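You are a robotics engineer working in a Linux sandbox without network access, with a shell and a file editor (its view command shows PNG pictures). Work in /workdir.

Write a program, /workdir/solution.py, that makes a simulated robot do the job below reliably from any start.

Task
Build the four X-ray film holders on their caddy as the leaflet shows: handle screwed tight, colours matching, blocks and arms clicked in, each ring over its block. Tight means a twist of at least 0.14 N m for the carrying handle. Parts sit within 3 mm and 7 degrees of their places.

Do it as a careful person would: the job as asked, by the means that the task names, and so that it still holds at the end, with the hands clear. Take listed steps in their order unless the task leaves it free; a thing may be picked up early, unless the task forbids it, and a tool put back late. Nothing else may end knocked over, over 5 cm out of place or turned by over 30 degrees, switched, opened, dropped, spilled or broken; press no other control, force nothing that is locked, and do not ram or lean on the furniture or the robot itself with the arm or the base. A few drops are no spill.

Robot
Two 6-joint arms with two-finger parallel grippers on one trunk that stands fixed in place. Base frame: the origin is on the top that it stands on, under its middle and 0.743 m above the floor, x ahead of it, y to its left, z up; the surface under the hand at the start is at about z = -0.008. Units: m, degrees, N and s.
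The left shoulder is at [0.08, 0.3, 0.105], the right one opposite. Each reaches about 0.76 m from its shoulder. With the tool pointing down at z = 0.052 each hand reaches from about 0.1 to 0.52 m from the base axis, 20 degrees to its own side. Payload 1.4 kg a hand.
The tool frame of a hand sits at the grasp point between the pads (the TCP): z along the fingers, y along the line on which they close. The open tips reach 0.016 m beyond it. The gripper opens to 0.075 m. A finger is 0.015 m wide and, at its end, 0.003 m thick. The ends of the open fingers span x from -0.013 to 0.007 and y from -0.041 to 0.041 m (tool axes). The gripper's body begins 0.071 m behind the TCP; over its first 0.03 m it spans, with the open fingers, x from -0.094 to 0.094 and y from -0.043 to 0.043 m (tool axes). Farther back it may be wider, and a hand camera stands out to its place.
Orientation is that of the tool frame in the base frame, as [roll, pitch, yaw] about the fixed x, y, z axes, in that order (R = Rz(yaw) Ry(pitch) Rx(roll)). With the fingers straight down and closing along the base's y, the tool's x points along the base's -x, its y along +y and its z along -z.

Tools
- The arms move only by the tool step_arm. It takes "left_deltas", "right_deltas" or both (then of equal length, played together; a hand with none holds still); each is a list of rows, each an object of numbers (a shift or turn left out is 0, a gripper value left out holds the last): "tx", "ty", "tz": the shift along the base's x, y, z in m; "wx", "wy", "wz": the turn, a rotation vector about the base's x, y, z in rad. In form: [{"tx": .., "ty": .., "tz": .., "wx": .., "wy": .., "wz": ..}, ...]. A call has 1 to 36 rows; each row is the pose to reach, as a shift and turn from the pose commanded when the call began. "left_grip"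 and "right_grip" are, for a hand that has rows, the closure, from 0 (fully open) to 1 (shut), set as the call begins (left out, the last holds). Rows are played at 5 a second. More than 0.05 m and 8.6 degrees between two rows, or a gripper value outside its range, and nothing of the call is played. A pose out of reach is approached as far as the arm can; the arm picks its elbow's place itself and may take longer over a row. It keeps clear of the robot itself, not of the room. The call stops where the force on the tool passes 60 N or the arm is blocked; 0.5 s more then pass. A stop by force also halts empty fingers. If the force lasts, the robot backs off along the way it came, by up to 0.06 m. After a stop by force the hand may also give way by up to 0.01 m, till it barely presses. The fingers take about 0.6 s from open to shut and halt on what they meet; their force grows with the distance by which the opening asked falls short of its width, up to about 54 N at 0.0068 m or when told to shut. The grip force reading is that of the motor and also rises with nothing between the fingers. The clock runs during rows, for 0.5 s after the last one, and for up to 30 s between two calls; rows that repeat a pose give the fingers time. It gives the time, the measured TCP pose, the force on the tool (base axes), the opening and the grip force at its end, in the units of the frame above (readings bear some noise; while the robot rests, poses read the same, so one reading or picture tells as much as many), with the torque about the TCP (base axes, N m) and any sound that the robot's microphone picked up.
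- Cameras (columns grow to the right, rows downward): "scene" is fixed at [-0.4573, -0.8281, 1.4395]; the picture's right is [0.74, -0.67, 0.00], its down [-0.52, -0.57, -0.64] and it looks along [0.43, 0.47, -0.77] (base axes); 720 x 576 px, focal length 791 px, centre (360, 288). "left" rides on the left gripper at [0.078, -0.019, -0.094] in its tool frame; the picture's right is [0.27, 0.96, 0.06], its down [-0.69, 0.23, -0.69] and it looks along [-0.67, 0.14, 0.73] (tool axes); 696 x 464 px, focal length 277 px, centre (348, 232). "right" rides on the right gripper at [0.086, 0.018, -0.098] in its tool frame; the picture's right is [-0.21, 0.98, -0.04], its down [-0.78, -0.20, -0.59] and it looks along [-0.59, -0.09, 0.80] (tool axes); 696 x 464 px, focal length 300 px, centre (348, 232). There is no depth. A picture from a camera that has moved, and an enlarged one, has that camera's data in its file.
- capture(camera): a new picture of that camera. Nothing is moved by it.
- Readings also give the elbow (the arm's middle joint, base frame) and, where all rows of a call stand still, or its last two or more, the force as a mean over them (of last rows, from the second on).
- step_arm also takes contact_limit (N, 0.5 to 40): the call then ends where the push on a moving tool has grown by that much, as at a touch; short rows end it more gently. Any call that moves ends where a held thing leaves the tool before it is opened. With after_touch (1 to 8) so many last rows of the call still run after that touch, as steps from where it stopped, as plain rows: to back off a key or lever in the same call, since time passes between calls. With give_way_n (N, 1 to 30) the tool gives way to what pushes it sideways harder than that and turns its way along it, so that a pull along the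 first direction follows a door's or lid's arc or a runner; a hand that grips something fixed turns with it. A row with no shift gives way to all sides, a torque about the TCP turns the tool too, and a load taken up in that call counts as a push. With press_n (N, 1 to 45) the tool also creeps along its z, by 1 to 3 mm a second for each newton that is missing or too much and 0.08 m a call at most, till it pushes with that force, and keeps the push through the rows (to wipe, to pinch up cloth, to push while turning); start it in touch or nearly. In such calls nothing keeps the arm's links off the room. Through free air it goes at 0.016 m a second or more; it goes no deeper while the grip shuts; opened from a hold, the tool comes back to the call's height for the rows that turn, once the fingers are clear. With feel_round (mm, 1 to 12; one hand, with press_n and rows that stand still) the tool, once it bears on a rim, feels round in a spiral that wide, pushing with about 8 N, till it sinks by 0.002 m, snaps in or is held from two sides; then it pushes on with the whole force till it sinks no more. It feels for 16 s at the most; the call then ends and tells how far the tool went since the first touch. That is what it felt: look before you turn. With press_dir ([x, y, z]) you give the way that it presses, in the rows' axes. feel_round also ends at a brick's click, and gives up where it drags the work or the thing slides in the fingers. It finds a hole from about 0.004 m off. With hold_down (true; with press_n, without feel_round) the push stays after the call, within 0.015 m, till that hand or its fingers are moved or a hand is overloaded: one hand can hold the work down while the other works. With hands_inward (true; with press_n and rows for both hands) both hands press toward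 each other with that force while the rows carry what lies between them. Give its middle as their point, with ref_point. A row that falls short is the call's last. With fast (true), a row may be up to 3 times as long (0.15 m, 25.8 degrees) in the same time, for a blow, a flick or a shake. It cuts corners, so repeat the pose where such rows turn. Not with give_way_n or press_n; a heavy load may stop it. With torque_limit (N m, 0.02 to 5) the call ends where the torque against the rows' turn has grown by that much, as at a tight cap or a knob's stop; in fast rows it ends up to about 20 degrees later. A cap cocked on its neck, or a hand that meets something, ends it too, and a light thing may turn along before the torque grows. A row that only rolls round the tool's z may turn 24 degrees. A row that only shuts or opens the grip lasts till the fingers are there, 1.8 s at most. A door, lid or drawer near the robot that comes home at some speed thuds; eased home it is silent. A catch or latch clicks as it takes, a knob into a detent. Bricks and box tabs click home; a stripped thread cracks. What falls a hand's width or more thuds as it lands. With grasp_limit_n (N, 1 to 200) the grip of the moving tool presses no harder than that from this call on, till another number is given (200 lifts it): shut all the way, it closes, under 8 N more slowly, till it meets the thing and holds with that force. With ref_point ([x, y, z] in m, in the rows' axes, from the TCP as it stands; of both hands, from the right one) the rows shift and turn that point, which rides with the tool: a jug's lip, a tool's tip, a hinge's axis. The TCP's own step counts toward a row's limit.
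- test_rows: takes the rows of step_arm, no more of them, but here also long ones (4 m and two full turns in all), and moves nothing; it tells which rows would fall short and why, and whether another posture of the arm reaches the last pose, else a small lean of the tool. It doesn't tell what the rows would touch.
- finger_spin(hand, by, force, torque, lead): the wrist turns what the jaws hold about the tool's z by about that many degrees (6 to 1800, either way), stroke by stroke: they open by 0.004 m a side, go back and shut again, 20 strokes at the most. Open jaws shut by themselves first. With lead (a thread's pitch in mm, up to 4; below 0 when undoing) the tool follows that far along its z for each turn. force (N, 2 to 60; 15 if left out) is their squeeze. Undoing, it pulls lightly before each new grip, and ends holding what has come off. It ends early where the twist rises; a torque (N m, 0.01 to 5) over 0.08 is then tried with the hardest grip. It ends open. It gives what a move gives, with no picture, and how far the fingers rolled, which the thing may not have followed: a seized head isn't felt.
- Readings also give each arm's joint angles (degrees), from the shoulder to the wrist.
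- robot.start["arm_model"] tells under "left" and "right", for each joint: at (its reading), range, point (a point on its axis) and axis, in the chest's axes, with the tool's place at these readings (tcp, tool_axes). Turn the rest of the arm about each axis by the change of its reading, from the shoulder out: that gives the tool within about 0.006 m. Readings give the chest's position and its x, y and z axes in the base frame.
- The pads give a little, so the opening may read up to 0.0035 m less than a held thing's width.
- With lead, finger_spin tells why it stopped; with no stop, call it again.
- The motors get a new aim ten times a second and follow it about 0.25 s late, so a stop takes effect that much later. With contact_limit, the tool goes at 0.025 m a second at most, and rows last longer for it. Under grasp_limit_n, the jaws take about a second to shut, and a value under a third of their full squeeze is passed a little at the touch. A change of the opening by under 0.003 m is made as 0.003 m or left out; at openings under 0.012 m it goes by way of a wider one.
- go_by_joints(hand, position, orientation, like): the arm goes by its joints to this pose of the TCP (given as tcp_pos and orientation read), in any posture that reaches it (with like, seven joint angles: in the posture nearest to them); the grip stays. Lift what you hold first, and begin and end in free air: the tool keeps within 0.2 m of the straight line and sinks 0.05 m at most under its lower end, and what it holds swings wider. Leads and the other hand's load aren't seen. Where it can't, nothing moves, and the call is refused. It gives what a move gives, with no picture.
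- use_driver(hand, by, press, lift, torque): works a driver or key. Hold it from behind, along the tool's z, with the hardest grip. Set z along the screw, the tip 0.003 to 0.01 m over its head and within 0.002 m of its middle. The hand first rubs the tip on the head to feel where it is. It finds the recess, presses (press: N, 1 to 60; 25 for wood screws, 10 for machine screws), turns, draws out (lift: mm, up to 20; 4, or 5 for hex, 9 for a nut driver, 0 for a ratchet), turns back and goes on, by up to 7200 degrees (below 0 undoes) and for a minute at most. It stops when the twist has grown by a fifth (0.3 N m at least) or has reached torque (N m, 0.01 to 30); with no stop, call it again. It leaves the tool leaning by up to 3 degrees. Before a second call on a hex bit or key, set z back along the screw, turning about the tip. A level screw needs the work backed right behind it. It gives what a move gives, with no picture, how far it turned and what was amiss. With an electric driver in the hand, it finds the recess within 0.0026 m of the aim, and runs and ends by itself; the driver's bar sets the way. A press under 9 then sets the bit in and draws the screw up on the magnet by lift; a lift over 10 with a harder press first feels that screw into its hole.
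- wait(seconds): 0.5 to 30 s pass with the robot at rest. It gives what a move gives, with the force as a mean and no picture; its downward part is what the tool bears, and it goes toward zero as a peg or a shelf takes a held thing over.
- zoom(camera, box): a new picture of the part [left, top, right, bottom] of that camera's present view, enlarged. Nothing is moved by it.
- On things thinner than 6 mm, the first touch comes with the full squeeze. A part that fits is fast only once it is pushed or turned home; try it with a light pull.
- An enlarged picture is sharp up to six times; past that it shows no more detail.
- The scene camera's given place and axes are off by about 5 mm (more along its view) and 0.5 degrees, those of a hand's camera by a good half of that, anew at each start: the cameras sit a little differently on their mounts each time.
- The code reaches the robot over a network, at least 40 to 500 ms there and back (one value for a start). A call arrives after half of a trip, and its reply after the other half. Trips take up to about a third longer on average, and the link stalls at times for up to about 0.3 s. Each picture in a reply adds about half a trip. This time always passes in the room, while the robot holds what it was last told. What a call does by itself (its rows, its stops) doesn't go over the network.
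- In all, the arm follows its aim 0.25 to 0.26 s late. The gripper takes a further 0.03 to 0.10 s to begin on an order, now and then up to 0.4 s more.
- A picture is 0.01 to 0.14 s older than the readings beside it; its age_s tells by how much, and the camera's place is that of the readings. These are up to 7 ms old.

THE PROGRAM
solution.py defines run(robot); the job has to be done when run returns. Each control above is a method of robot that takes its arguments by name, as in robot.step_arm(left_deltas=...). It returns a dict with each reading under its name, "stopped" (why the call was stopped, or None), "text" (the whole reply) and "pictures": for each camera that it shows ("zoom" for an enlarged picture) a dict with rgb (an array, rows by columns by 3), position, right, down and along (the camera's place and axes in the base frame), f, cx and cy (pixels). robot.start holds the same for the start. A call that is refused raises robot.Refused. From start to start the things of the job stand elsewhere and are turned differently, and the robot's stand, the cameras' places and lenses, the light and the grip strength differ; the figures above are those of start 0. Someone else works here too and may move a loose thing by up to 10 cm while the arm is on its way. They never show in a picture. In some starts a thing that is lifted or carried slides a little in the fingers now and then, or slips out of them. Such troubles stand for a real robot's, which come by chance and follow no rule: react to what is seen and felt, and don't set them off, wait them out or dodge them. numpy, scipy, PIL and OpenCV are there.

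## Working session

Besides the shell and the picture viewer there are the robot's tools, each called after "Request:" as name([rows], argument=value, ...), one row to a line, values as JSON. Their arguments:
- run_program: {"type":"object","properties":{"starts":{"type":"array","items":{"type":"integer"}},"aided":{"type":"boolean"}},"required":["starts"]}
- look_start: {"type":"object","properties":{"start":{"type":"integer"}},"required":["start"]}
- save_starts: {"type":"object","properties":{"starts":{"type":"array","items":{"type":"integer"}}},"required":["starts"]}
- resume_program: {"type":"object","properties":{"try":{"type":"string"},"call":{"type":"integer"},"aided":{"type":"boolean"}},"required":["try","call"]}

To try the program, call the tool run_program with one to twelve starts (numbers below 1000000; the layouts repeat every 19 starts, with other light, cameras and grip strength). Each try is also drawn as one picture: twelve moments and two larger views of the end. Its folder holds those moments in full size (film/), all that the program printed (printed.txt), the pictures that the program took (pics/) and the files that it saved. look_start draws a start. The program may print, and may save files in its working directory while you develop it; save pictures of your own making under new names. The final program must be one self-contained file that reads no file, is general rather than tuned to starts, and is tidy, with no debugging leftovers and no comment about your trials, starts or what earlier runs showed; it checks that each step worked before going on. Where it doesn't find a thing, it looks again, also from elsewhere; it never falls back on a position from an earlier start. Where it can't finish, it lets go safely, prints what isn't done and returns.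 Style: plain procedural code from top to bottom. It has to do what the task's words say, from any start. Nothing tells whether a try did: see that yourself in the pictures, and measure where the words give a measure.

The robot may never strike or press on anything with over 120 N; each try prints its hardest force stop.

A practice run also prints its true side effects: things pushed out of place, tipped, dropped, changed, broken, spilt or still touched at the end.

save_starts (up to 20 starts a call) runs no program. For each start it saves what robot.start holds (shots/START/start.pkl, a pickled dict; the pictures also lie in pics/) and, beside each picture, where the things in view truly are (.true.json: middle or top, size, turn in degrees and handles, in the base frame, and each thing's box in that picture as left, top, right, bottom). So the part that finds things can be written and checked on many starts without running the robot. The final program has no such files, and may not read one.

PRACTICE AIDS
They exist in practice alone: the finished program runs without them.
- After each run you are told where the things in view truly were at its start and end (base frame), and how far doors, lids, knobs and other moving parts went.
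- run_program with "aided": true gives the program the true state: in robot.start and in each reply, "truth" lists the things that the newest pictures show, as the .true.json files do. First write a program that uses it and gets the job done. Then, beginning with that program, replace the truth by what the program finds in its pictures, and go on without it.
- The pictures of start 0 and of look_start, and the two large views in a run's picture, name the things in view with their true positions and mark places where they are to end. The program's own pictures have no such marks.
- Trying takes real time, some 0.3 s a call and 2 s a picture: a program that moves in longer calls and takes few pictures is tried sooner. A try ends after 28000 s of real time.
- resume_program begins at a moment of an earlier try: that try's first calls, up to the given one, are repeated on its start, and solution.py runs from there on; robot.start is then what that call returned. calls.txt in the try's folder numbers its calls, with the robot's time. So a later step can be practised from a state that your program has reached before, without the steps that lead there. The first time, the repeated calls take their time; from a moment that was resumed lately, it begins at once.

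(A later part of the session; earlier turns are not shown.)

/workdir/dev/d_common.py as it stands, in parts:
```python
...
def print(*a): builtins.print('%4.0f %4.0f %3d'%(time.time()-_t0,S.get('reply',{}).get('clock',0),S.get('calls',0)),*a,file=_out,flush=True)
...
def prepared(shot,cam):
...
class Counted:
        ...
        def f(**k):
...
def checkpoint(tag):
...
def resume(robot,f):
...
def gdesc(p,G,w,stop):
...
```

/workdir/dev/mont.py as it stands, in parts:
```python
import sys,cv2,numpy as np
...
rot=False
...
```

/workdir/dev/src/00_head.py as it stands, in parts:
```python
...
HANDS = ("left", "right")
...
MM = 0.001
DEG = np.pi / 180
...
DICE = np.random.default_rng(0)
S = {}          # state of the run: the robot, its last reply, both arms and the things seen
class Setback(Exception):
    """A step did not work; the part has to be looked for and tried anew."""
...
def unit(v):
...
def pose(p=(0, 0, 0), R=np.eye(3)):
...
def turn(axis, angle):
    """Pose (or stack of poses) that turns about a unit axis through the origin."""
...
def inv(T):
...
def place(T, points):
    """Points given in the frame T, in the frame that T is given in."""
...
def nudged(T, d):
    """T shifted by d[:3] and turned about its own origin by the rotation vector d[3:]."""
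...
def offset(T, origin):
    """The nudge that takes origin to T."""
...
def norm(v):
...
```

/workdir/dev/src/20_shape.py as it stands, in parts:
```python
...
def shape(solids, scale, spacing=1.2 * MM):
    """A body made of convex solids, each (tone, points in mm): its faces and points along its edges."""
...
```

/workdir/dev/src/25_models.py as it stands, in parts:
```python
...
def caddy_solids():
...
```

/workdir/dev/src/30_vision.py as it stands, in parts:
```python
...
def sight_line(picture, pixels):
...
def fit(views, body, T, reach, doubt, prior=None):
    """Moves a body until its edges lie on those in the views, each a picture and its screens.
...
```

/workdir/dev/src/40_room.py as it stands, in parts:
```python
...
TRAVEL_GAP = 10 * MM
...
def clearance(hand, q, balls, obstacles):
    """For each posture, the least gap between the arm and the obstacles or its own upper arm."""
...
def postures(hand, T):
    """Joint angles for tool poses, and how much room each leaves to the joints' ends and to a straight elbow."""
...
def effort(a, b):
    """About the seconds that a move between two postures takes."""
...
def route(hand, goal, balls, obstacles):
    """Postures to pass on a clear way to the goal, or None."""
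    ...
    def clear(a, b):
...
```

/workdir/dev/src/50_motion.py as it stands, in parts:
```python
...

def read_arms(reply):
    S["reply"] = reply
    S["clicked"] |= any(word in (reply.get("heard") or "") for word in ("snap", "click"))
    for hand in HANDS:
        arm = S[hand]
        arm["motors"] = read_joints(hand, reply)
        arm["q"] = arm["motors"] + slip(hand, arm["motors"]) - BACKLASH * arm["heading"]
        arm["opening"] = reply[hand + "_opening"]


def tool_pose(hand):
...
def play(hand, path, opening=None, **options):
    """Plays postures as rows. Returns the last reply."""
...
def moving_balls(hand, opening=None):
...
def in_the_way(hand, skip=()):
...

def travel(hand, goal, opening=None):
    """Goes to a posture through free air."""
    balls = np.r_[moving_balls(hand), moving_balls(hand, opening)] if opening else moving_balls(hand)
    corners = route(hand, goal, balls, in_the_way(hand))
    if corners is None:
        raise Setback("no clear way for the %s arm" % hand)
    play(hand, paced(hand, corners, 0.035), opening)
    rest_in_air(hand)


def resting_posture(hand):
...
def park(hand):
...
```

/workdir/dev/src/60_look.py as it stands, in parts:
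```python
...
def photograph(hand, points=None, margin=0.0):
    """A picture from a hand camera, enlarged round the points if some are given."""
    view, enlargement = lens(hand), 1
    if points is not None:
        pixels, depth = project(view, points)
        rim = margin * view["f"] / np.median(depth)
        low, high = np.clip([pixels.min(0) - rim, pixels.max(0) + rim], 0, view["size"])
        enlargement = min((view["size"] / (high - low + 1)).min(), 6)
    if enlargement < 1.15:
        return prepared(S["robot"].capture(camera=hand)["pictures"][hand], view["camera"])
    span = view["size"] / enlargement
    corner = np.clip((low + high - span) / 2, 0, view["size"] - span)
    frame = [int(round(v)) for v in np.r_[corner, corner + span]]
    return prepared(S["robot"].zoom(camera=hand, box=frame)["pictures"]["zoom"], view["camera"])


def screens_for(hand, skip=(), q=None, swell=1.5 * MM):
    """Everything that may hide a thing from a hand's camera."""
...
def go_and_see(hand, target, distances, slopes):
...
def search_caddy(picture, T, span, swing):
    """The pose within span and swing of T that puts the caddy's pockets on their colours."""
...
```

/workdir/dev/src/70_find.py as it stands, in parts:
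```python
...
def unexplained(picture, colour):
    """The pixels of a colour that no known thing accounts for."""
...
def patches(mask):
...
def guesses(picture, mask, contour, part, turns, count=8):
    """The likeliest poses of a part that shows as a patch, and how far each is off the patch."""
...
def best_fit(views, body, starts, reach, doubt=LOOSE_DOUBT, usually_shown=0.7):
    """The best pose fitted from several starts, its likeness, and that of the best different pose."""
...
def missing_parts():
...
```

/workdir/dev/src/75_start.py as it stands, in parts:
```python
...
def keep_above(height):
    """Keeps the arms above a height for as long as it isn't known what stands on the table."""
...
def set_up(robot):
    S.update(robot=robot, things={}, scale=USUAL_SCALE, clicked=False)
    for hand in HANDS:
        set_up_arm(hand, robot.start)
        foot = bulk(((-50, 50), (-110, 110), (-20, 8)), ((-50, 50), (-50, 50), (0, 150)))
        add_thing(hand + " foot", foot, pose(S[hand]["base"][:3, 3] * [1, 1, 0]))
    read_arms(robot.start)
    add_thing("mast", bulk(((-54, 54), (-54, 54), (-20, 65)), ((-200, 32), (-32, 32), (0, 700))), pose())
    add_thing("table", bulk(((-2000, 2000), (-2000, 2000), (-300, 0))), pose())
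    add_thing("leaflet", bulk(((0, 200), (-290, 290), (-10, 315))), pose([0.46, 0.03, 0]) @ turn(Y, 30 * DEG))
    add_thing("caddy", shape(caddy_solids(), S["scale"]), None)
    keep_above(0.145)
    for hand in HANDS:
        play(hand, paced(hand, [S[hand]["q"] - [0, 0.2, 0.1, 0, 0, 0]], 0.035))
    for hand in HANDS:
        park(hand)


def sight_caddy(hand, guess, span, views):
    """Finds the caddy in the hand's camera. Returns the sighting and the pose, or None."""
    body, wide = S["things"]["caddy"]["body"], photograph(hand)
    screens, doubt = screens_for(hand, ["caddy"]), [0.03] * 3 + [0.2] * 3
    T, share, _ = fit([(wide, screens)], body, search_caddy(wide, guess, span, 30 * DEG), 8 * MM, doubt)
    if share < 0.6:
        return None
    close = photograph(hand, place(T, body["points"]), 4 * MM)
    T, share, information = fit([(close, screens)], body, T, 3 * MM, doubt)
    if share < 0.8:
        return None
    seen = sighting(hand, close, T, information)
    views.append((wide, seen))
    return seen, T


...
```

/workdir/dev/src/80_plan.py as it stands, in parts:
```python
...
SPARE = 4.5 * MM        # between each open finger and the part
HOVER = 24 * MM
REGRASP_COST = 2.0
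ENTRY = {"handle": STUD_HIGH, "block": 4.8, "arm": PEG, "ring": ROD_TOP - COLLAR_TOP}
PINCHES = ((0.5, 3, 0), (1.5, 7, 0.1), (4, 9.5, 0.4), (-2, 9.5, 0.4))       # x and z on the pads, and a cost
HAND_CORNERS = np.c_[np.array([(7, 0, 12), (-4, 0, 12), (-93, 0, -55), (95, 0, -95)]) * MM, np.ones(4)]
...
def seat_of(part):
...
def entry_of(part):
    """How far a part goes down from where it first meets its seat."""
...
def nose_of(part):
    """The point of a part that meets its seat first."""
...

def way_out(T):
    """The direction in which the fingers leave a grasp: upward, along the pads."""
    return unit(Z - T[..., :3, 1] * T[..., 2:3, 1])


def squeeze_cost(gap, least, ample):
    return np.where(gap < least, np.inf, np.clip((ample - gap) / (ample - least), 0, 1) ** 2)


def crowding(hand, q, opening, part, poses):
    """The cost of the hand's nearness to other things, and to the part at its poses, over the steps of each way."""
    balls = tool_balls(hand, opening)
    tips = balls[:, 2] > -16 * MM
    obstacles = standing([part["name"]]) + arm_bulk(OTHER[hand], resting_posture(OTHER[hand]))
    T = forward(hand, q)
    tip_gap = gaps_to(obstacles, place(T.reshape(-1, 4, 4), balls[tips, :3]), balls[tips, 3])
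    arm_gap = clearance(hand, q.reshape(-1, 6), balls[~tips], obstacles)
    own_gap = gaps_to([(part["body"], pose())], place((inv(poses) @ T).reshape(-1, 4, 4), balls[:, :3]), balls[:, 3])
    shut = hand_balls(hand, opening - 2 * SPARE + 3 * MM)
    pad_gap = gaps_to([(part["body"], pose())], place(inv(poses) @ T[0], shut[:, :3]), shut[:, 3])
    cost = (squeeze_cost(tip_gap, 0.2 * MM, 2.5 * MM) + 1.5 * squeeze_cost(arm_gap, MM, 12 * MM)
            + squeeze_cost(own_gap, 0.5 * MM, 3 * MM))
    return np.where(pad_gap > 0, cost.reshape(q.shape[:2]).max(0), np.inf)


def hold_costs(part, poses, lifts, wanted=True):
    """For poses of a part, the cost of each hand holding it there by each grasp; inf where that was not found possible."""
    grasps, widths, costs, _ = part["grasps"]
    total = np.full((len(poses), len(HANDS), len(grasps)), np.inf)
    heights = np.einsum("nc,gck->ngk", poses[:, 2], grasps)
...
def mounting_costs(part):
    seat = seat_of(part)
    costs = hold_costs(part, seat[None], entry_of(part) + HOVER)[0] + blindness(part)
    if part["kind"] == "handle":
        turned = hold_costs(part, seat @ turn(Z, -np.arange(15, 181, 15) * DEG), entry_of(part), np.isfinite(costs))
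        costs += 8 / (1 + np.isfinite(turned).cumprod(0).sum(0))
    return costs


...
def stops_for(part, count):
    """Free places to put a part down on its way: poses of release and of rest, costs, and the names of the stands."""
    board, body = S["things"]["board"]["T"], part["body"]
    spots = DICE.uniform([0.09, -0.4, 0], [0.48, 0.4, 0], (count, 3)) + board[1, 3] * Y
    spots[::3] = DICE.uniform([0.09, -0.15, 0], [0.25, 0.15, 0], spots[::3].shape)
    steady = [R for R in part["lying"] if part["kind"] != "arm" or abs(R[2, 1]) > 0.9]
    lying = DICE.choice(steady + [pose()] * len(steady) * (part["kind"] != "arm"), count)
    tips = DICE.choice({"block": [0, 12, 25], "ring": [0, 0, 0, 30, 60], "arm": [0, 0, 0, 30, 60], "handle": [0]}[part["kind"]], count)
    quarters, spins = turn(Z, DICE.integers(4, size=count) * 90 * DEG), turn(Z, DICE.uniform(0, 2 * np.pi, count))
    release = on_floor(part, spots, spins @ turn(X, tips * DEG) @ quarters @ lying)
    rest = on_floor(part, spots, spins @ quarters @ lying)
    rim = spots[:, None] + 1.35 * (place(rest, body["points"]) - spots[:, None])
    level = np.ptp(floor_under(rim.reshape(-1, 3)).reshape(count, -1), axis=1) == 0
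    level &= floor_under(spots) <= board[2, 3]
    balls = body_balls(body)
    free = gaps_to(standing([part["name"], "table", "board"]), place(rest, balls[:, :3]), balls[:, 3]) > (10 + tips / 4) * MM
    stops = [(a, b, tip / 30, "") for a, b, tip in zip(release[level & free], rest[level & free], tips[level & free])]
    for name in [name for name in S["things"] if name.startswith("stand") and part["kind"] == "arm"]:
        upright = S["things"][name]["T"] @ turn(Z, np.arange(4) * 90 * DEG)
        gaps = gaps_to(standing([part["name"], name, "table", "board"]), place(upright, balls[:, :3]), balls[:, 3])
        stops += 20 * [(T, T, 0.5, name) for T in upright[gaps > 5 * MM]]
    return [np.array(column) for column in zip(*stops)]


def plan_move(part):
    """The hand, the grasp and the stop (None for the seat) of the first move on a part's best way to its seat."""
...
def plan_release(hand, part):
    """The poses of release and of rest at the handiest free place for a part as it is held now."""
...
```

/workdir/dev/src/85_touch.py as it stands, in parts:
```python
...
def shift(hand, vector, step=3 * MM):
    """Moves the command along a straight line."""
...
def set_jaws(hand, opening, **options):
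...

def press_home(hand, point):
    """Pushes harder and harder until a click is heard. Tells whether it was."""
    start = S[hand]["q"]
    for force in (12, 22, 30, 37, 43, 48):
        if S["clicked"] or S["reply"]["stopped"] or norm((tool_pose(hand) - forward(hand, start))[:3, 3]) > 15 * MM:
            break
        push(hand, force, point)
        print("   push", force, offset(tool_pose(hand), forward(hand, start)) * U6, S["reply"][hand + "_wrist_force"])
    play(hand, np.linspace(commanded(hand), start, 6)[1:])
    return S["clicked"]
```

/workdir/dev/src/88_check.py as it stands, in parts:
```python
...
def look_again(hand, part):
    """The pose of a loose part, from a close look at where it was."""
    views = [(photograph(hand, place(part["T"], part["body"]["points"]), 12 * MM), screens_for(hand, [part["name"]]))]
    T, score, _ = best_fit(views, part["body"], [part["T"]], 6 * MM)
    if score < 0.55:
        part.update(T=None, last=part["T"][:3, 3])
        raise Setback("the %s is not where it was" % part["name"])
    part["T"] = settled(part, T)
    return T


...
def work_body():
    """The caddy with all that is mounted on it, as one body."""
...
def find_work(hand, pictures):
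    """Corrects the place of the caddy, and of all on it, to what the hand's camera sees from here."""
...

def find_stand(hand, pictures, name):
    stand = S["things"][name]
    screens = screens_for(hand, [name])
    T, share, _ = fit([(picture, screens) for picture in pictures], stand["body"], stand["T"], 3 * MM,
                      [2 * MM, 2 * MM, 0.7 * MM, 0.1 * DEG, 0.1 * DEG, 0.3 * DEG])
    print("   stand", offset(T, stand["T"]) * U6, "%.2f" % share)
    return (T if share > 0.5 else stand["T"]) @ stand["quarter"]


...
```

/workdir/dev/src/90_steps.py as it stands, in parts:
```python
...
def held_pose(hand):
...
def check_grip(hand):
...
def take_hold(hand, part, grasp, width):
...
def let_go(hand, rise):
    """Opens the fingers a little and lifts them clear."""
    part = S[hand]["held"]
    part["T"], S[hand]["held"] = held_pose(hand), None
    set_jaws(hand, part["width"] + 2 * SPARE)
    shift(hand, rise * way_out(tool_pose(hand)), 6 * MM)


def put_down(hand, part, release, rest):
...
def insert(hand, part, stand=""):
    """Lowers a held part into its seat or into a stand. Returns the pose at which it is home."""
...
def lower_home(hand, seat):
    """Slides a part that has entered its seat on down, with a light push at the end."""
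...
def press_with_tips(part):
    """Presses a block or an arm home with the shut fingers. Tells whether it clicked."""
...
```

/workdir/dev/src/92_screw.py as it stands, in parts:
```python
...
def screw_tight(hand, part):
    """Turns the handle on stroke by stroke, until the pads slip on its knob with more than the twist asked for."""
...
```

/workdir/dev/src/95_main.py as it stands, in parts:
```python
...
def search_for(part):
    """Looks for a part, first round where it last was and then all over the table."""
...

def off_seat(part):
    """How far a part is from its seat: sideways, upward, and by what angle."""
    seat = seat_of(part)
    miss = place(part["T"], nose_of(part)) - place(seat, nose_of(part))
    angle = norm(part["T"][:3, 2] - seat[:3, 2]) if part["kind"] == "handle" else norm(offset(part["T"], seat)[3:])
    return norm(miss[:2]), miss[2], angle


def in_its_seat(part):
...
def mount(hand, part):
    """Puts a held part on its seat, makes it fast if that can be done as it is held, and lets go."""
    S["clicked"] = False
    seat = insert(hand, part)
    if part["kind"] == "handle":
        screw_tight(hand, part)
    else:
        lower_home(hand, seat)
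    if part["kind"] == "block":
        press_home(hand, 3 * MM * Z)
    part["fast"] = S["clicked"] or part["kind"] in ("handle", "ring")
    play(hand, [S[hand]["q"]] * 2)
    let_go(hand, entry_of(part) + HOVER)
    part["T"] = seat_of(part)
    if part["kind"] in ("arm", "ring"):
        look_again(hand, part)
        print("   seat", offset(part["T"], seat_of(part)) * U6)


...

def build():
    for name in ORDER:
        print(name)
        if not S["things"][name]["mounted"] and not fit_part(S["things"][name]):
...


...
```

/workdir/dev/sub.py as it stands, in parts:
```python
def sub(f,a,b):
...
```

```bash
cd /workdir/dev; ls
```

```text
bench_find.py
bench_plan.py
cal.pkl
cal1.py
cal2.py
cal3.py
d_cal.py
d_common.py
d_stock.py
d_tail.py
d_x.py
dims1.py
dims2.py
dims3.py
dims4.py
dims5.py
dims6.py
dv.py
kin.py
mk
mont.py
mv0.py
rp.py
src
sub.py
t1.py
t2.py
t3.py
t4.py
wide.py
```

```bash
cd /workdir/runs/019_start12; ls ov | tr '\n' ' '; ls film; python3 ../../dev/mont.py /tmp/m.png 2 0.9 ov/0436.jpg ov/0441.jpg ov/0375.jpg ov/0380.jpg
```

```text
0082.jpg 0089.jpg 0095.jpg 0162.jpg 0171.jpg 0176.jpg 0179.jpg 0192.jpg 0198.jpg 0202.jpg 0216.jpg 0225.jpg 0231.jpg 0234.jpg 0238.jpg 0250.jpg 0264.jpg 0277.jpg 0283.jpg 0289.jpg 0296.jpg 0299.jpg 0311.jpg 0314.jpg 0323.jpg 0326.jpg 0334.jpg 0339.jpg 0341.jpg 0347.jpg 0353.jpg 0358.jpg 0363.jpg 0368.jpg 0374.jpg 0380.jpg 0382.jpg 0397.jpg 0407.jpg 0411.jpg 0418.jpg 0426.jpg 0432.jpg 0435.jpg 0441.jpg 00_156s.png
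01_185s.png
02_221s.png
03_277s.png
04_327s.png
05_387s.png
06_455s.png
07_537s.png
08_632s.png
09_781s.png
10_916s.png
11_1022s.png[ WARN:0@0.010] global loadsave.cpp:275 findDecoder imread_('ov/0436.jpg'): can't open/read file: check file path/integrity
Traceback (most recent call last):
  File "/workdir/runs/019_start12/../../dev/mont.py", line 10, in <module>
    im=cv2.resize(im,None,fx=sc,fy=sc,interpolation=cv2.INTER_AREA)
cv2.error: OpenCV(4.12.0) /io/opencv/modules/imgproc/src/resize.cpp:4208: error: (-215:Assertion failed) !ssize.empty() in function 'resize'
```

View /tmp/m.png

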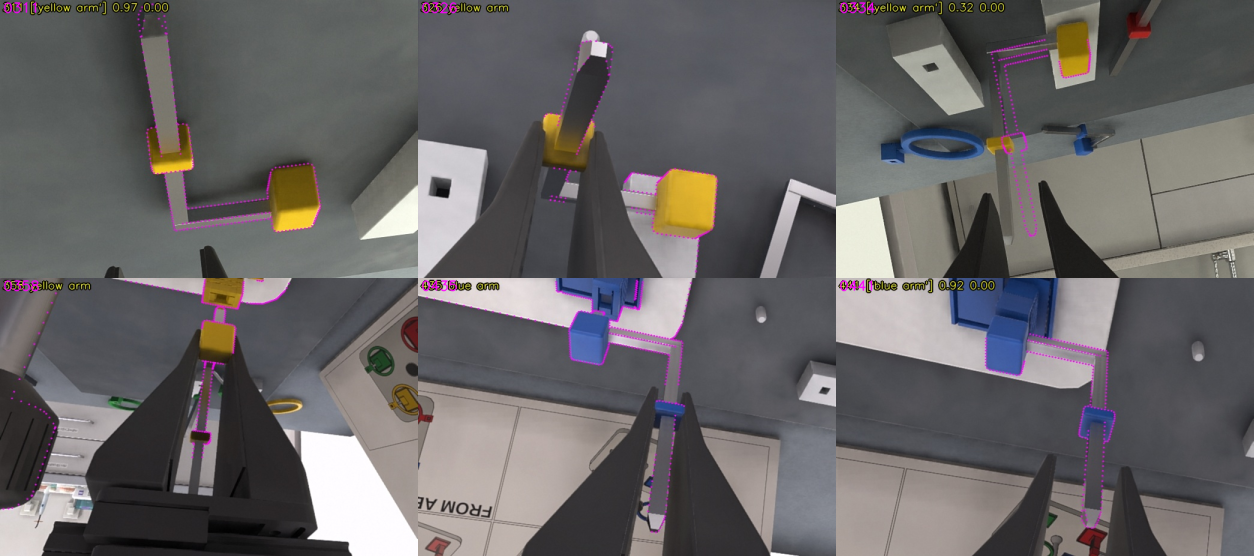

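View /workdir/start0/pics/000_scene.png

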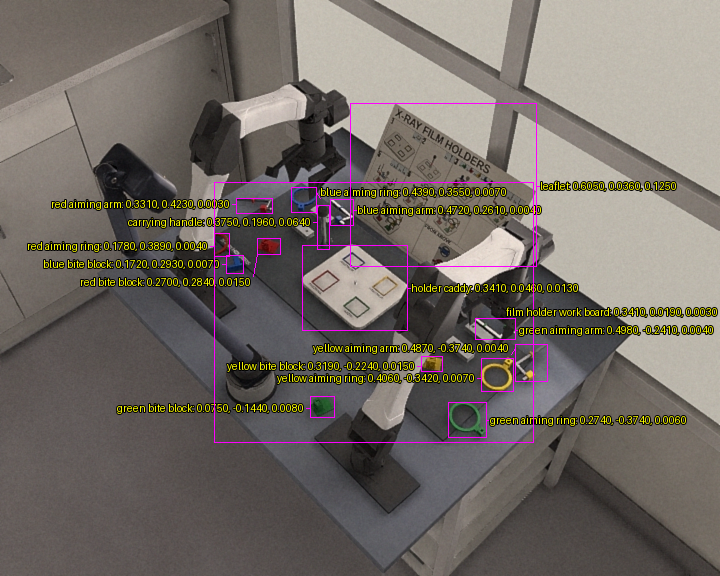

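```bash
cd /workdir/dev; cat > /tmp/e.py <<'EOF'
exec(open('sub.py').read())
# listening everywhere
sub('src/50_motion.py','''def read_arms(reply):
    S["reply"] = reply
    S["clicked"] |= any(word in (reply.get("heard") or "") for word in ("snap", "click"))
''','''def listen(reply):
    S["clicked"] |= any(word in (reply.get("heard") or "") for word in ("snap", "click"))
    return reply


def read_arms(reply):
    S["reply"] = listen(reply)
''')
sub('src/60_look.py','prepared(S["robot"].capture(camera=hand)["pictures"][hand]','prepared(listen(S["robot"].capture(camera=hand))["pictures"][hand]')
sub('src/60_look.py','prepared(S["robot"].zoom(camera=hand, box=frame)["pictures"]','prepared(listen(S["robot"].zoom(camera=hand, box=frame))["pictures"]')
sub('src/50_motion.py','''def travel(hand, goal, opening=None):
    """Goes to a posture through free air."""
    balls = np.r_[moving_balls(hand), moving_balls(hand, opening)] if opening else moving_balls(hand)
    corners = route(hand, goal, balls, in_the_way(hand))
    if corners is None:
        raise Setback("no clear way for the %s arm" % hand)
''','''def way_out(T):
    """The direction in which the fingers leave a grasp: upward, along the pads."""
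    return unit(Z - T[..., :3, 1] * T[..., 2:3, 1] * 0.999)


def back_off(hand, balls):
    """Lifts a hand, as far as it can, until the balls on it have room. Tells whether they have."""
    T = tool_pose(hand)
    q, room = postures(hand, pose(np.outer(np.arange(0, 0.105, 0.007), Z if S[hand]["held"] else way_out(T))) @ T)
    passing, gaps = (clearance(hand, np.nan_to_num(q), b, in_the_way(hand)) for b in (moving_balls(hand), balls))
    open_way = ((room > -DEG) & (passing > min(passing[0] - 2 * MM, 3 * MM))).cumprod()
    best = np.argmax(np.minimum(gaps, TRAVEL_GAP) + open_way - 0.2 * MM * np.arange(len(q)))
    if best:
        play(hand, q[:best + 1])
    return gaps[best] > 3 * MM


def travel(hand, goal, opening=None):
    """Goes to a posture through free air, and sets the fingers on the way."""
    openings = [None] if opening is None else np.linspace(S[hand]["opening"], opening, 3)
    balls = np.concatenate([moving_balls(hand, between) for between in openings])
    cramped = not back_off(hand, balls) and opening is not None
    corners = None if cramped else route(hand, goal, balls, in_the_way(hand))
    if corners is None and effort(goal, resting_posture(hand)) > 0:
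        park(hand)
        corners = route(hand, goal, balls, in_the_way(hand))
    if corners is None:
        raise Setback("no clear way for the %s arm" % hand)
''')
sub('src/80_plan.py','''def way_out(T):
    """The direction in which the fingers leave a grasp: upward, along the pads."""
    return unit(Z - T[..., :3, 1] * T[..., 2:3, 1])


''','')
sub('src/80_plan.py','''    if part["kind"] == "handle":
        turned''','''    if part["kind"] == "block":
        costs += 2 * (1 + part["grasps"][0][:, 2, 2])
    if part["kind"] == "handle":
        turned''')
sub('src/80_plan.py','stops += 20 * [(T, T, 0.5, name)','stops += 20 * [(T, T @ turn(Y, LEAN_IN_STAND), 0.5, name)')
sub('src/80_plan.py','REGRASP_COST = 2.0\n','REGRASP_COST = 2.0\nLEAN_IN_STAND = 6 * DEG\n')
sub('src/85_touch.py','''def press_home(hand, point):''','''def press_home(hand, point, forces=(12, 22, 30, 37, 43, 48)):''')
sub('src/85_touch.py','for force in (12, 22, 30, 37, 43, 48):','for force in forces:')
sub('src/85_touch.py','> 15 * MM:','> 22 * MM:')
sub('src/88_check.py','''    views = [(photograph(hand, place(part["T"], part["body"]["points"]), 12 * MM), screens_for(hand, [part["name"]]))]
    T, score, _ = best_fit(views, part["body"], [part["T"]], 6 * MM)
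    if score < 0.55:
        part.update(T=None, last=part["T"][:3, 3])
''','''    was, body = part["T"], part["body"]
    part.update(T=None, last=place(was, body["middle"]))
    close = photograph(hand, place(was, body["points"]), 14 * MM)
    views = [(close, screens_for(hand))]
    T, score, _ = best_fit(views, body, [was], 6 * MM)
    if score < 0.85:
        starts = [T, *nudged(was, DICE.normal(size=(12, 6)) * np.repeat([4 * MM, 5 * DEG], 3))]
        if part["colour"]:
            mask = unexplained(close, part["colour"])
            for contour in sorted(patches(mask), key=len)[-2:]:
                if sight_line(close, contour.mean(0))[2] < -0.3:
                    starts += list(guesses(close, mask, contour, part, part["turns"], 4)[0])
        T, score, _ = best_fit(views, body, starts, 7 * MM)
    if score < 0.55:
''')
sub('src/88_check.py','''    if share < 0.6:
        raise Setback("the caddy is not where it was")
''','''    caddy["lost"] = share < 0.6
    if caddy["lost"]:
        raise Setback("the caddy is not where it was")
''')
sub('src/88_check.py','''def find_stand(''','''def search_work():
    """Looks for the caddy from well above."""
    caddy, body = S["things"]["caddy"], work_body()
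    keep_above(0.16)
    try:
        for hand in HANDS * 2:
            if go_and_see(hand, caddy["T"][:3, 3], (0.28, 0.38), (45, 90)):
                wide = photograph(hand)
                views = [(wide, screens_for(hand, ["caddy"] + body["names"]))]
                T, share, _ = max((fit(views, body, guess, 8 * MM, [0.03] * 3 + [0.2] * 3)
                                   for guess in (caddy["T"], search_caddy(wide, caddy["T"], 0.11, 30 * DEG))), key=lambda f: f[1])
                if share > 0.65:
                    caddy["T"] = T
                    return find_work(hand, [photograph(hand, place(T, body["points"]), 5 * MM)])
    finally:
        keep_above(None)


def find_stand(''')
sub('src/75_start.py','shape(caddy_solids(), S["scale"]), None)','shape(caddy_solids(), S["scale"]), None, lost=False)')
s=open('src/95_main.py').read()
a=s.index('def off_seat');
s=s[:a]+'''def in_its_seat(part, T):
    seat = seat_of(part)
    miss = place(T, nose_of(part)) - place(seat, nose_of(part))
    angle = norm(T[:3, 2] - seat[:3, 2]) if part["kind"] == "handle" else norm(offset(T, seat)[3:])
    return norm(miss[:2]) < 3.5 * MM and miss[2] < (3 if part["kind"] == "ring" else 7) * MM and angle < 10 * DEG


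def mount(hand, part):
    """Puts a held part on its seat, makes it fast if that can be done as it is held, and lets go."""
    S["clicked"] = False
    seat = insert(hand, part)
    if part["kind"] == "handle":
        screw_tight(hand, part)
    else:
        lower_home(hand, seat)
    if part["kind"] == "block":
        press_home(hand, 3 * MM * Z)
    if part["kind"] == "arm":
        press_home(hand, 3 * MM * Z, (8, 13))
    part["fast"] = S["clicked"] or part["kind"] in ("handle", "ring")
    let_go(hand, entry_of(part) + HOVER)
    part["T"] = seat_of(part)
    if part["kind"] in ("arm", "ring"):
        look_again(hand, part)
        print("   seat", offset(part["T"], seat_of(part)) * U6)


def move_on(part):
    """Makes the next move of a part toward its seat."""
    hand, grasp, width, stop = plan_move(part)
    print("  plan", hand, gdesc(part, grasp, width, stop))
    take_hold(hand, part, grasp, width)
    shift(hand, (HOVER + entry_of(part) * (part["kind"] == "arm")) * Z, 6 * MM)
    check_grip(hand)
    if stop is None:
        mount(hand, part)
    elif stop["stand"]:
        S["things"][stop["stand"]]["quarter"] = inv(S["things"][stop["stand"]]["T"]) @ stop["release"]
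        lower_home(hand, insert(hand, part, stop["stand"]))
        let_go(hand, entry_of(part) + HOVER)
        part["T"] = stop["rest"]
    else:
        put_down(hand, part, stop["release"], stop["rest"])


def free_hands():
    """After a setback: puts down what a hand still holds, notes what it has lost, and lifts it clear."""
    for hand in HANDS:
        part = S[hand]["held"]
        if part and 2 * MM < S[hand]["opening"] and S["reply"][hand + "_grasp_force"] > 10:
            try:
                part["width"] = S[hand]["opening"] + MM
                if in_its_seat(part, held_pose(hand)):
                    let_go(hand, HOVER)
                else:
                    back_off(hand, moving_balls(hand))
                    put_down(hand, part, *plan_release(hand, part))
            except Setback as setback:
                print(setback)
        if S[hand]["held"]:
            S[hand]["held"] = None
            part.update(T=None, last=tool_pose(hand)[:3, 3])
        if S[hand]["opening"] > 2 * MM and S["reply"][hand + "_grasp_force"] > 10:
            set_jaws(hand, S[hand]["opening"] + 2 * SPARE)
        back_off(hand, moving_balls(hand))


def fit_part(part):
    """Brings a part to its seat and makes it fast. Tells whether that worked."""
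    for _ in range(20):
        checkpoint(part["name"])
        try:
            if S["things"]["caddy"]["lost"]:
                search_work()
            if part["T"] is None:
                search_for(part)
            if not in_its_seat(part, part["T"]):
                move_on(part)
            elif part["fast"] or part["kind"] == "ring":
                part.update(mounted=True, T=seat_of(part))
                return True
            elif part["kind"] == "handle":
                hand, grasp, width, _ = plan_move(part)
                take_hold(hand, part, grasp, width)
                screw_tight(hand, part)
                let_go(hand, HOVER)
                part.update(fast=True, T=seat_of(part))
            else:
                part["fast"] = press_with_tips(part)
        except Setback as setback:
            print("SETBACK", setback)
            free_hands()
    return False


'''+s[s.index('def build():'):]
open('src/95_main.py','w').write(s)
sub('src/90_steps.py','''    part["T"], S[hand]["held"] = held_pose(hand), None
''','''    play(hand, [S[hand]["q"]] * 2)
    part["T"], S[hand]["held"] = held_pose(hand), None
''')
EOF
python3 /tmp/e.py
cat > d_x.py <<'EOF'
def main(robot):
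    resume(robot,'019_start12/S_0416_blue_arm.pkl')
    build()
    for hand in HANDS: park(hand)
EOF
./mk d_x.py; sed -n 414,418p ../runs/019_start12/calls.txt | cut -c1-150
```

```text
414 921.5 s step_arm
415 922.9 s step_arm
416 925.3 s step_arm
417 930.6 s step_arm
418 931.0 s zoom
```

Request:
resume_program(try="019_start12", call=416, aided=true)

```text
start 12: the program ran to its end; ended at 896 s after 0 calls; force stops 0; side effects: none; picture: runs/021_start12/film.png
truly, at the start (base frame, m): blue aiming ring middle [0.485, 0.294, 0.006], turned -1.0 degrees; yellow aiming ring middle [0.473, -0.379, 0.004], turned -149.0 degrees; red aiming ring middle [0.181, 0.311, 0.005], turned 6.0 degrees; green aiming ring middle [0.223, -0.466, -0.001], turned 98.0 degrees; carrying handle middle [0.369, 0.134, 0.062], turned -81.0 degrees; blue bite block middle [0.18, 0.019, 0.008], turned -83.0 degrees; blue aiming arm middle [0.375, 0.362, 0.002], turned 44.0 degrees; yellow bite block middle [0.269, -0.244, 0.015], turned -45.0 degrees; yellow aiming arm middle [0.285, -0.281, 0.007], turned -165.0 degrees; red bite block middle [0.171, 0.136, 0.012], turned 136.0 degrees; red aiming arm middle [0.31, 0.204, 0.007], turned 164.0 degrees; green bite block middle [0.205, -0.187, 0.015], turned -110.0 degrees; green aiming arm middle [0.371, -0.257, 0.044], turned 130.0 degrees; film holder work board middle [0.325, -0.045, 0.004], turned -93.0 degrees; holder caddy middle [0.326, -0.018, 0.013], turned -93.0 degrees; leaflet middle [0.59, -0.039, 0.125], turned -92.0 degrees
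truly, at the end (base frame, m): blue aiming ring middle [0.485, 0.295, 0.006], turned -1.0 degrees; yellow aiming ring middle [0.473, -0.378, 0.004], turned -150.0 degrees; red aiming ring middle [0.18, 0.312, 0.005], turned 7.0 degrees; green aiming ring middle [0.223, -0.466, -0.001], turned 98.0 degrees; carrying handle middle [0.387, 0.021, 0.076], turned 160.0 degrees; blue bite block middle [0.21, 0.023, 0.015], turned -84.0 degrees; blue aiming arm middle [0.374, 0.362, 0.002], turned 44.0 degrees; yellow bite block middle [0.378, -0.148, 0.015], turned 97.0 degrees; yellow aiming arm middle [0.289, -0.274, 0.007], turned -176.0 degrees; red bite block middle [0.353, 0.08, 0.029], turned -100.0 degrees; red aiming arm middle [0.31, 0.205, 0.007], turned 164.0 degrees; green bite block middle [0.334, -0.022, 0.029], turned -102.0 degrees; green aiming arm middle [0.371, -0.256, 0.044], turned 130.0 degrees; leaflet middle [0.595, -0.05, 0.125], turned -95.0 degrees; holder caddy middle [0.387, 0.021, 0.013], turned -100.0 degrees
CRASH
```

```bash
cd /workdir/runs/021_start12; cat log.txt | cut -c1-200; ls; sed -n '78,84p;160,164p' calls.txt; sed -n '78,84p;160,164p' ../019_start12/calls.txt
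```

```text
 906  925 416 handle
 906  925 416 green block
 906  925 416 red block
 906  925 416 yellow block
 906  925 416 blue block
 906  925 416 yellow arm
 906  925 416 blue arm
 906  925 416 Traceback (most recent call last):
  File "solution.py", line 2096, in main
    build()
    ~~~~~^^
  File "solution.py", line 2020, in build
    if not S["things"][name]["mounted"] and not fit_part(S["things"][name]):
                                                ~~~~~~~~^^^^^^^^^^^^^^^^^^^
  File "solution.py", line 1994, in fit_part
    if S["things"]["caddy"]["lost"]:
       ~~~~~~~~~~~~~~~~~~~~^^^^^^^^
KeyError: 'lost'

S_0416_blue_arm.pkl
calls.txt
film
film.png
log.txt
printed.txt
solution.py
78 155.9 s step_arm
79 156.2 s capture
80 156.8 s zoom
81 162.3 s step_arm
82 162.7 s zoom
83 166.0 s step_arm
84 169.0 s step_arm
160 343.3 s step_arm
161 347.2 s step_arm
162 347.5 s zoom
163 350.9 s step_arm
164 354.0 s step_arm
78 155.9 s step_arm
79 156.2 s capture
80 156.8 s zoom
81 162.3 s step_arm
82 162.7 s zoom
83 166.0 s step_arm
84 169.0 s step_arm
160 343.3 s step_arm
161 347.2 s step_arm
162 347.5 s zoom
163 350.9 s step_arm
164 354.0 s step_arm
```

```bash
cd /workdir/runs/021_start12; diff calls.txt ../019_start12/calls.txt | head -4; cd ../../dev; cat > d_full.py <<'EOF'
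def main(robot):
    _real_run(Counted(robot))
_real_run=run
_ts=take_stock
def take_stock():
    _ts();checkpoint('stock');print('missing',[p['name'] for p in missing_parts()])
EOF
./mk d_full.py
```

```text
209,237c209,237
< 209 447.6 s step_arm
< 210 450.4 s step_arm
< 211 451.7 s step_arm
```

Request:
run_program(starts=[12,17,1,3], aided=true)

```text
start 12: the program ran to its end; ended at 1474 s after 674 calls; force stops 0; side effects: none; picture: runs/022_start12/film.png
truly, at the start (base frame, m): blue aiming ring middle [0.485, 0.294, 0.006], turned -1.0 degrees; yellow aiming ring middle [0.473, -0.379, 0.004], turned -149.0 degrees; red aiming ring middle [0.181, 0.311, 0.005], turned 6.0 degrees; green aiming ring middle [0.223, -0.466, -0.001], turned 98.0 degrees; carrying handle middle [0.369, 0.134, 0.062], turned -81.0 degrees; blue bite block middle [0.18, 0.019, 0.008], turned -83.0 degrees; blue aiming arm middle [0.375, 0.362, 0.002], turned 44.0 degrees; yellow bite block middle [0.269, -0.244, 0.015], turned -45.0 degrees; yellow aiming arm middle [0.285, -0.281, 0.007], turned -165.0 degrees; red bite block middle [0.171, 0.136, 0.012], turned 136.0 degrees; red aiming arm middle [0.31, 0.204, 0.007], turned 164.0 degrees; green bite block middle [0.205, -0.187, 0.015], turned -110.0 degrees; green aiming arm middle [0.371, -0.257, 0.044], turned 130.0 degrees; film holder work board middle [0.325, -0.045, 0.004], turned -93.0 degrees; holder caddy middle [0.326, -0.018, 0.013], turned -93.0 degrees; leaflet middle [0.59, -0.039, 0.125], turned -92.0 degrees
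truly, at the end (base frame, m): blue aiming ring middle [0.372, 0.041, 0.096], turned 88.0 degrees; yellow aiming ring middle [0.367, -0.081, 0.096], turned -93.0 degrees; red aiming ring middle [0.284, 0.045, 0.096], turned 88.0 degrees; green aiming ring middle [0.279, -0.077, 0.096], turned -92.0 degrees; carrying handle middle [0.326, -0.018, 0.076], turned 171.0 degrees; blue bite block middle [0.372, 0.032, 0.029], turned -93.0 degrees; blue aiming arm middle [0.373, 0.057, 0.082], turned -92.0 degrees; yellow bite block middle [0.368, -0.072, 0.029], turned -93.0 degrees; yellow aiming arm middle [0.366, -0.097, 0.082], turned -93.0 degrees; red bite block middle [0.284, 0.036, 0.029], turned -92.0 degrees; red aiming arm middle [0.285, 0.061, 0.082], turned -92.0 degrees; green bite block middle [0.279, -0.068, 0.029], turned -92.0 degrees; green aiming arm middle [0.278, -0.094, 0.082], turned -92.0 degrees

start 17: the program ran to its end; ended at 3073 s after 1244 calls; force stops 0; side effects: none; picture: runs/022_start17/film.png
truly, at the start (base frame, m): blue aiming ring middle [0.397, 0.539, 0.006], turned 28.0 degrees; yellow aiming ring middle [0.296, -0.178, 0.01], turned -131.0 degrees; red aiming ring middle [0.228, 0.534, 0.008], turned 115.0 degrees; green aiming ring middle [0.227, -0.234, 0.01], turned 80.0 degrees; carrying handle middle [0.381, 0.288, 0.065], turned 168.0 degrees; blue bite block middle [0.18, 0.307, 0.011], turned -67.0 degrees; blue aiming arm middle [0.471, 0.431, 0.008], turned -16.0 degrees; yellow bite block middle [0.473, -0.136, 0.018], turned -61.0 degrees; yellow aiming arm middle [0.484, -0.229, 0.008], turned 164.0 degrees; red bite block middle [0.246, 0.397, 0.019], turned 32.0 degrees;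 red aiming arm middle [0.319, 0.44, 0.011], turned 178.0 degrees; green bite block middle [0.171, 0.005, 0.015], turned -72.0 degrees; green aiming arm middle [0.398, -0.205, 0.011], turned -165.0 degrees; holder caddy middle [0.329, 0.164, 0.016], turned -90.0 degrees; film holder work board middle [0.329, 0.138, 0.007], turned -90.0 degrees; leaflet middle [0.59, 0.143, 0.129], turned -91.0 degrees
truly, at the end (base frame, m): blue aiming ring middle [0.397, 0.539, 0.006], turned 28.0 degrees; yellow aiming ring middle [0.296, -0.178, 0.01], turned -131.0 degrees; red aiming ring middle [0.228, 0.534, 0.008], turned 115.0 degrees; green aiming ring middle [0.226, -0.234, 0.01], turned 80.0 degrees; carrying handle middle [0.294, 0.014, 0.081], turned 117.0 degrees; blue bite block middle [0.18, 0.307, 0.011], turned -67.0 degrees; blue aiming arm middle [0.471, 0.431, 0.008], turned -16.0 degrees; yellow bite block middle [0.473, -0.136, 0.018], turned -60.0 degrees; yellow aiming arm middle [0.484, -0.229, 0.008], turned 165.0 degrees; red bite block middle [0.246, 0.397, 0.019], turned 32.0 degrees; red aiming arm middle [0.319, 0.439, 0.011], turned 178.0 degrees; green aiming arm middle [0.397, -0.205, 0.011], turned -165.0 degrees; leaflet middle [0.59, 0.143, 0.129], turned -91.0 degrees; film holder work board middle [0.329, 0.138, 0.007], turned -90.0 degrees; goods tray middle [0.335, -0.212, -0.115], turned -90.0 degrees

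start 1: the program ran to its end; ended at 948 s after 505 calls; force stops 0; side effects: none; picture: runs/022_start1/film.png
truly, at the start (base frame, m): blue aiming ring middle [0.518, 0.293, 0.005], turned 174.0 degrees; yellow aiming ring middle [0.371, -0.449, 0.001], turned -174.0 degrees; red aiming ring middle [0.151, -0.4, 0.002], turned -175.0 degrees; green aiming ring middle [0.281, 0.299, 0.005], turned 164.0 degrees; carrying handle middle [0.402, 0.107, 0.06], turned -148.0 degrees; blue bite block middle [0.169, 0.09, 0.002], turned 47.0 degrees; blue aiming arm middle [0.351, 0.205, 0.005], turned -1.0 degrees; yellow bite block middle [0.474, -0.382, 0.006], turned 82.0 degrees; yellow aiming arm middle [0.379, -0.368, 0.005], turned 32.0 degrees; red bite block middle [0.161, 0.182, 0.006], turned 176.0 degrees; red aiming arm middle [0.455, 0.218, 0.005], turned -11.0 degrees; green bite block middle [0.215, -0.211, 0.013], turned -102.0 degrees; green aiming arm middle [0.308, -0.185, 0.005], turned -126.0 degrees; leaflet middle [0.603, -0.112, 0.124], turned -99.0 degrees; film holder work board middle [0.348, -0.042, 0.002], turned -97.0 degrees; holder caddy middle [0.351, -0.016, 0.011], turned -97.0 degrees
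truly, at the end (base frame, m): blue aiming ring middle [0.518, 0.293, 0.005], turned 174.0 degrees; yellow aiming ring middle [0.371, -0.45, 0.001], turned -174.0 degrees; red aiming ring middle [0.151, -0.4, 0.002], turned -176.0 degrees; green aiming ring middle [0.281, 0.299, 0.005], turned 164.0 degrees; carrying handle middle [0.351, -0.015, 0.073], turned 123.0 degrees; blue bite block middle [0.169, 0.09, 0.002], turned 47.0 degrees; blue aiming arm middle [0.35, 0.205, 0.005], turned -1.0 degrees; yellow bite block middle [0.474, -0.382, 0.006], turned 82.0 degrees; yellow aiming arm middle [0.38, -0.367, 0.005], turned 32.0 degrees; red bite block middle [0.316, 0.043, 0.028], turned -98.0 degrees; red aiming arm middle [0.454, 0.218, 0.005], turned -11.0 degrees; green bite block middle [0.3, -0.058, 0.026], turned -100.0 degrees; green aiming arm middle [0.308, -0.185, 0.005], turned -126.0 degrees; leaflet middle [0.603, -0.112, 0.124], turned -99.0 degrees

start 3: the program ran to its end; ended at 527 s after 255 calls; force stops 0; side effects: none; picture: runs/022_start3/film.png
truly, at the start (base frame, m): blue aiming ring middle [0.351, 0.321, 0.007], turned -96.0 degrees; yellow aiming ring middle [0.399, -0.394, 0.007], turned 78.0 degrees; red aiming ring middle [0.132, 0.17, -0.001], turned 21.0 degrees; green aiming ring middle [0.251, -0.444, 0.004], turned -169.0 degrees; carrying handle middle [0.448, 0.112, 0.064], turned -46.0 degrees; blue bite block middle [0.175, 0.26, 0.004], turned -119.0 degrees; blue aiming arm middle [0.537, 0.318, 0.004], turned 69.0 degrees; yellow bite block middle [0.323, -0.29, 0.016], turned 144.0 degrees; yellow aiming arm middle [0.48, -0.337, 0.006], turned -30.0 degrees; red bite block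 middle [0.243, -0.275, 0.016], turned 90.0 degrees; red aiming arm middle [0.417, 0.239, 0.007], turned -106.0 degrees; green bite block middle [0.24, 0.07, 0.016], turned -166.0 degrees; green aiming arm middle [0.367, -0.295, 0.006], turned 117.0 degrees; goods tray middle [0.332, -0.394, -0.119], turned -95.0 degrees; film holder work board middle [0.36, -0.045, 0.004], turned -95.0 degrees; holder caddy middle [0.362, -0.018, 0.013], turned -95.0 degrees
truly, at the end (base frame, m): blue aiming ring middle [0.351, 0.321, 0.007], turned -96.0 degrees; yellow aiming ring middle [0.399, -0.394, 0.007], turned 78.0 degrees; red aiming ring middle [0.132, 0.17, -0.001], turned 21.0 degrees; green aiming ring middle [0.251, -0.444, 0.004], turned -169.0 degrees; carrying handle middle [0.362, -0.018, 0.078], turned -175.0 degrees; blue bite block middle [0.175, 0.26, 0.004], turned -119.0 degrees; blue aiming arm middle [0.537, 0.318, 0.004], turned 69.0 degrees; yellow bite block middle [0.402, -0.075, 0.029], turned -96.0 degrees; yellow aiming arm middle [0.481, -0.338, 0.005], turned -31.0 degrees; red aiming arm middle [0.417, 0.239, 0.007], turned -106.0 degrees; green bite block middle [0.312, -0.067, 0.029], turned -95.0 degrees; green aiming arm middle [0.362, -0.292, 0.007], turned 122.0 degrees; goods tray middle [0.332, -0.394, -0.119], turned -95.0 degrees
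```

```bash
cd /workdir/dev; cat > lg <<'EOF'
#!/bin/sh
# lg RUN [from to] : compact log ; with range: full detail
f=/workdir/runs/$1/log.txt
if [ -n "$2" ]; then cut -c6-200 $f | tr -s ' ' | awk -v a=$2 -v b=$3 '$2>=a && $2<=b' | cut -d' ' -f3- ; else cut -c6-170 $f | grep -v -E ' (line|work|hand|down|seen|fit|cal|push|shut|miss|low|stand|put) [\[0-9]' | grep -v "heard': 'snap" | tr -s ' '; fi
EOF
chmod +x lg; ./lg 022_start17 | cut -c1-130 | head -70
```

```text
 116 68 missing []
 116 68 handle
 116 68 plan left w28 lean +15>+15 SEAT [0.0 0.9|0.0 0.9]
 165 92 SETBACK the caddy is not where it was
 172 95 the left arm did not get where it was sent
 179 98 the left arm did not get where it was sent
 183 100 the left arm did not get where it was sent
 187 102 the left arm did not get where it was sent
 190 104 the left arm did not get where it was sent
 196 106 SETBACK the left arm did not get where it was sent
 199 107 the left arm did not get where it was sent
 202 108 the left arm did not get where it was sent
 206 110 the left arm did not get where it was sent
 210 112 the left arm did not get where it was sent
 214 114 SETBACK the left arm did not get where it was sent
 217 115 the left arm did not get where it was sent
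 220 117 the left arm did not get where it was sent
 224 119 the left arm did not get where it was sent
 225 120 the left arm did not get where it was sent
 392 191 SETBACK the handle was not found
 536 254 SETBACK the handle was not found
 675 314 SETBACK the handle was not found
 852 383 SETBACK the handle was not found
1052 453 SETBACK the handle was not found
1253 523 SETBACK the handle was not found
1426 590 SETBACK the handle was not found
1604 658 SETBACK the handle was not found
1746 718 SETBACK the handle was not found
1929 788 SETBACK the handle was not found
2072 847 SETBACK the handle was not found
2241 911 SETBACK the handle was not found
2373 967 SETBACK the handle was not found
2563 1041 SETBACK the handle was not found
2723 1105 SETBACK the handle was not found
2904 1176 SETBACK the handle was not found
3070 1243 SETBACK the handle was not found
3070 1243 Not done: the handle could not be fitted
```

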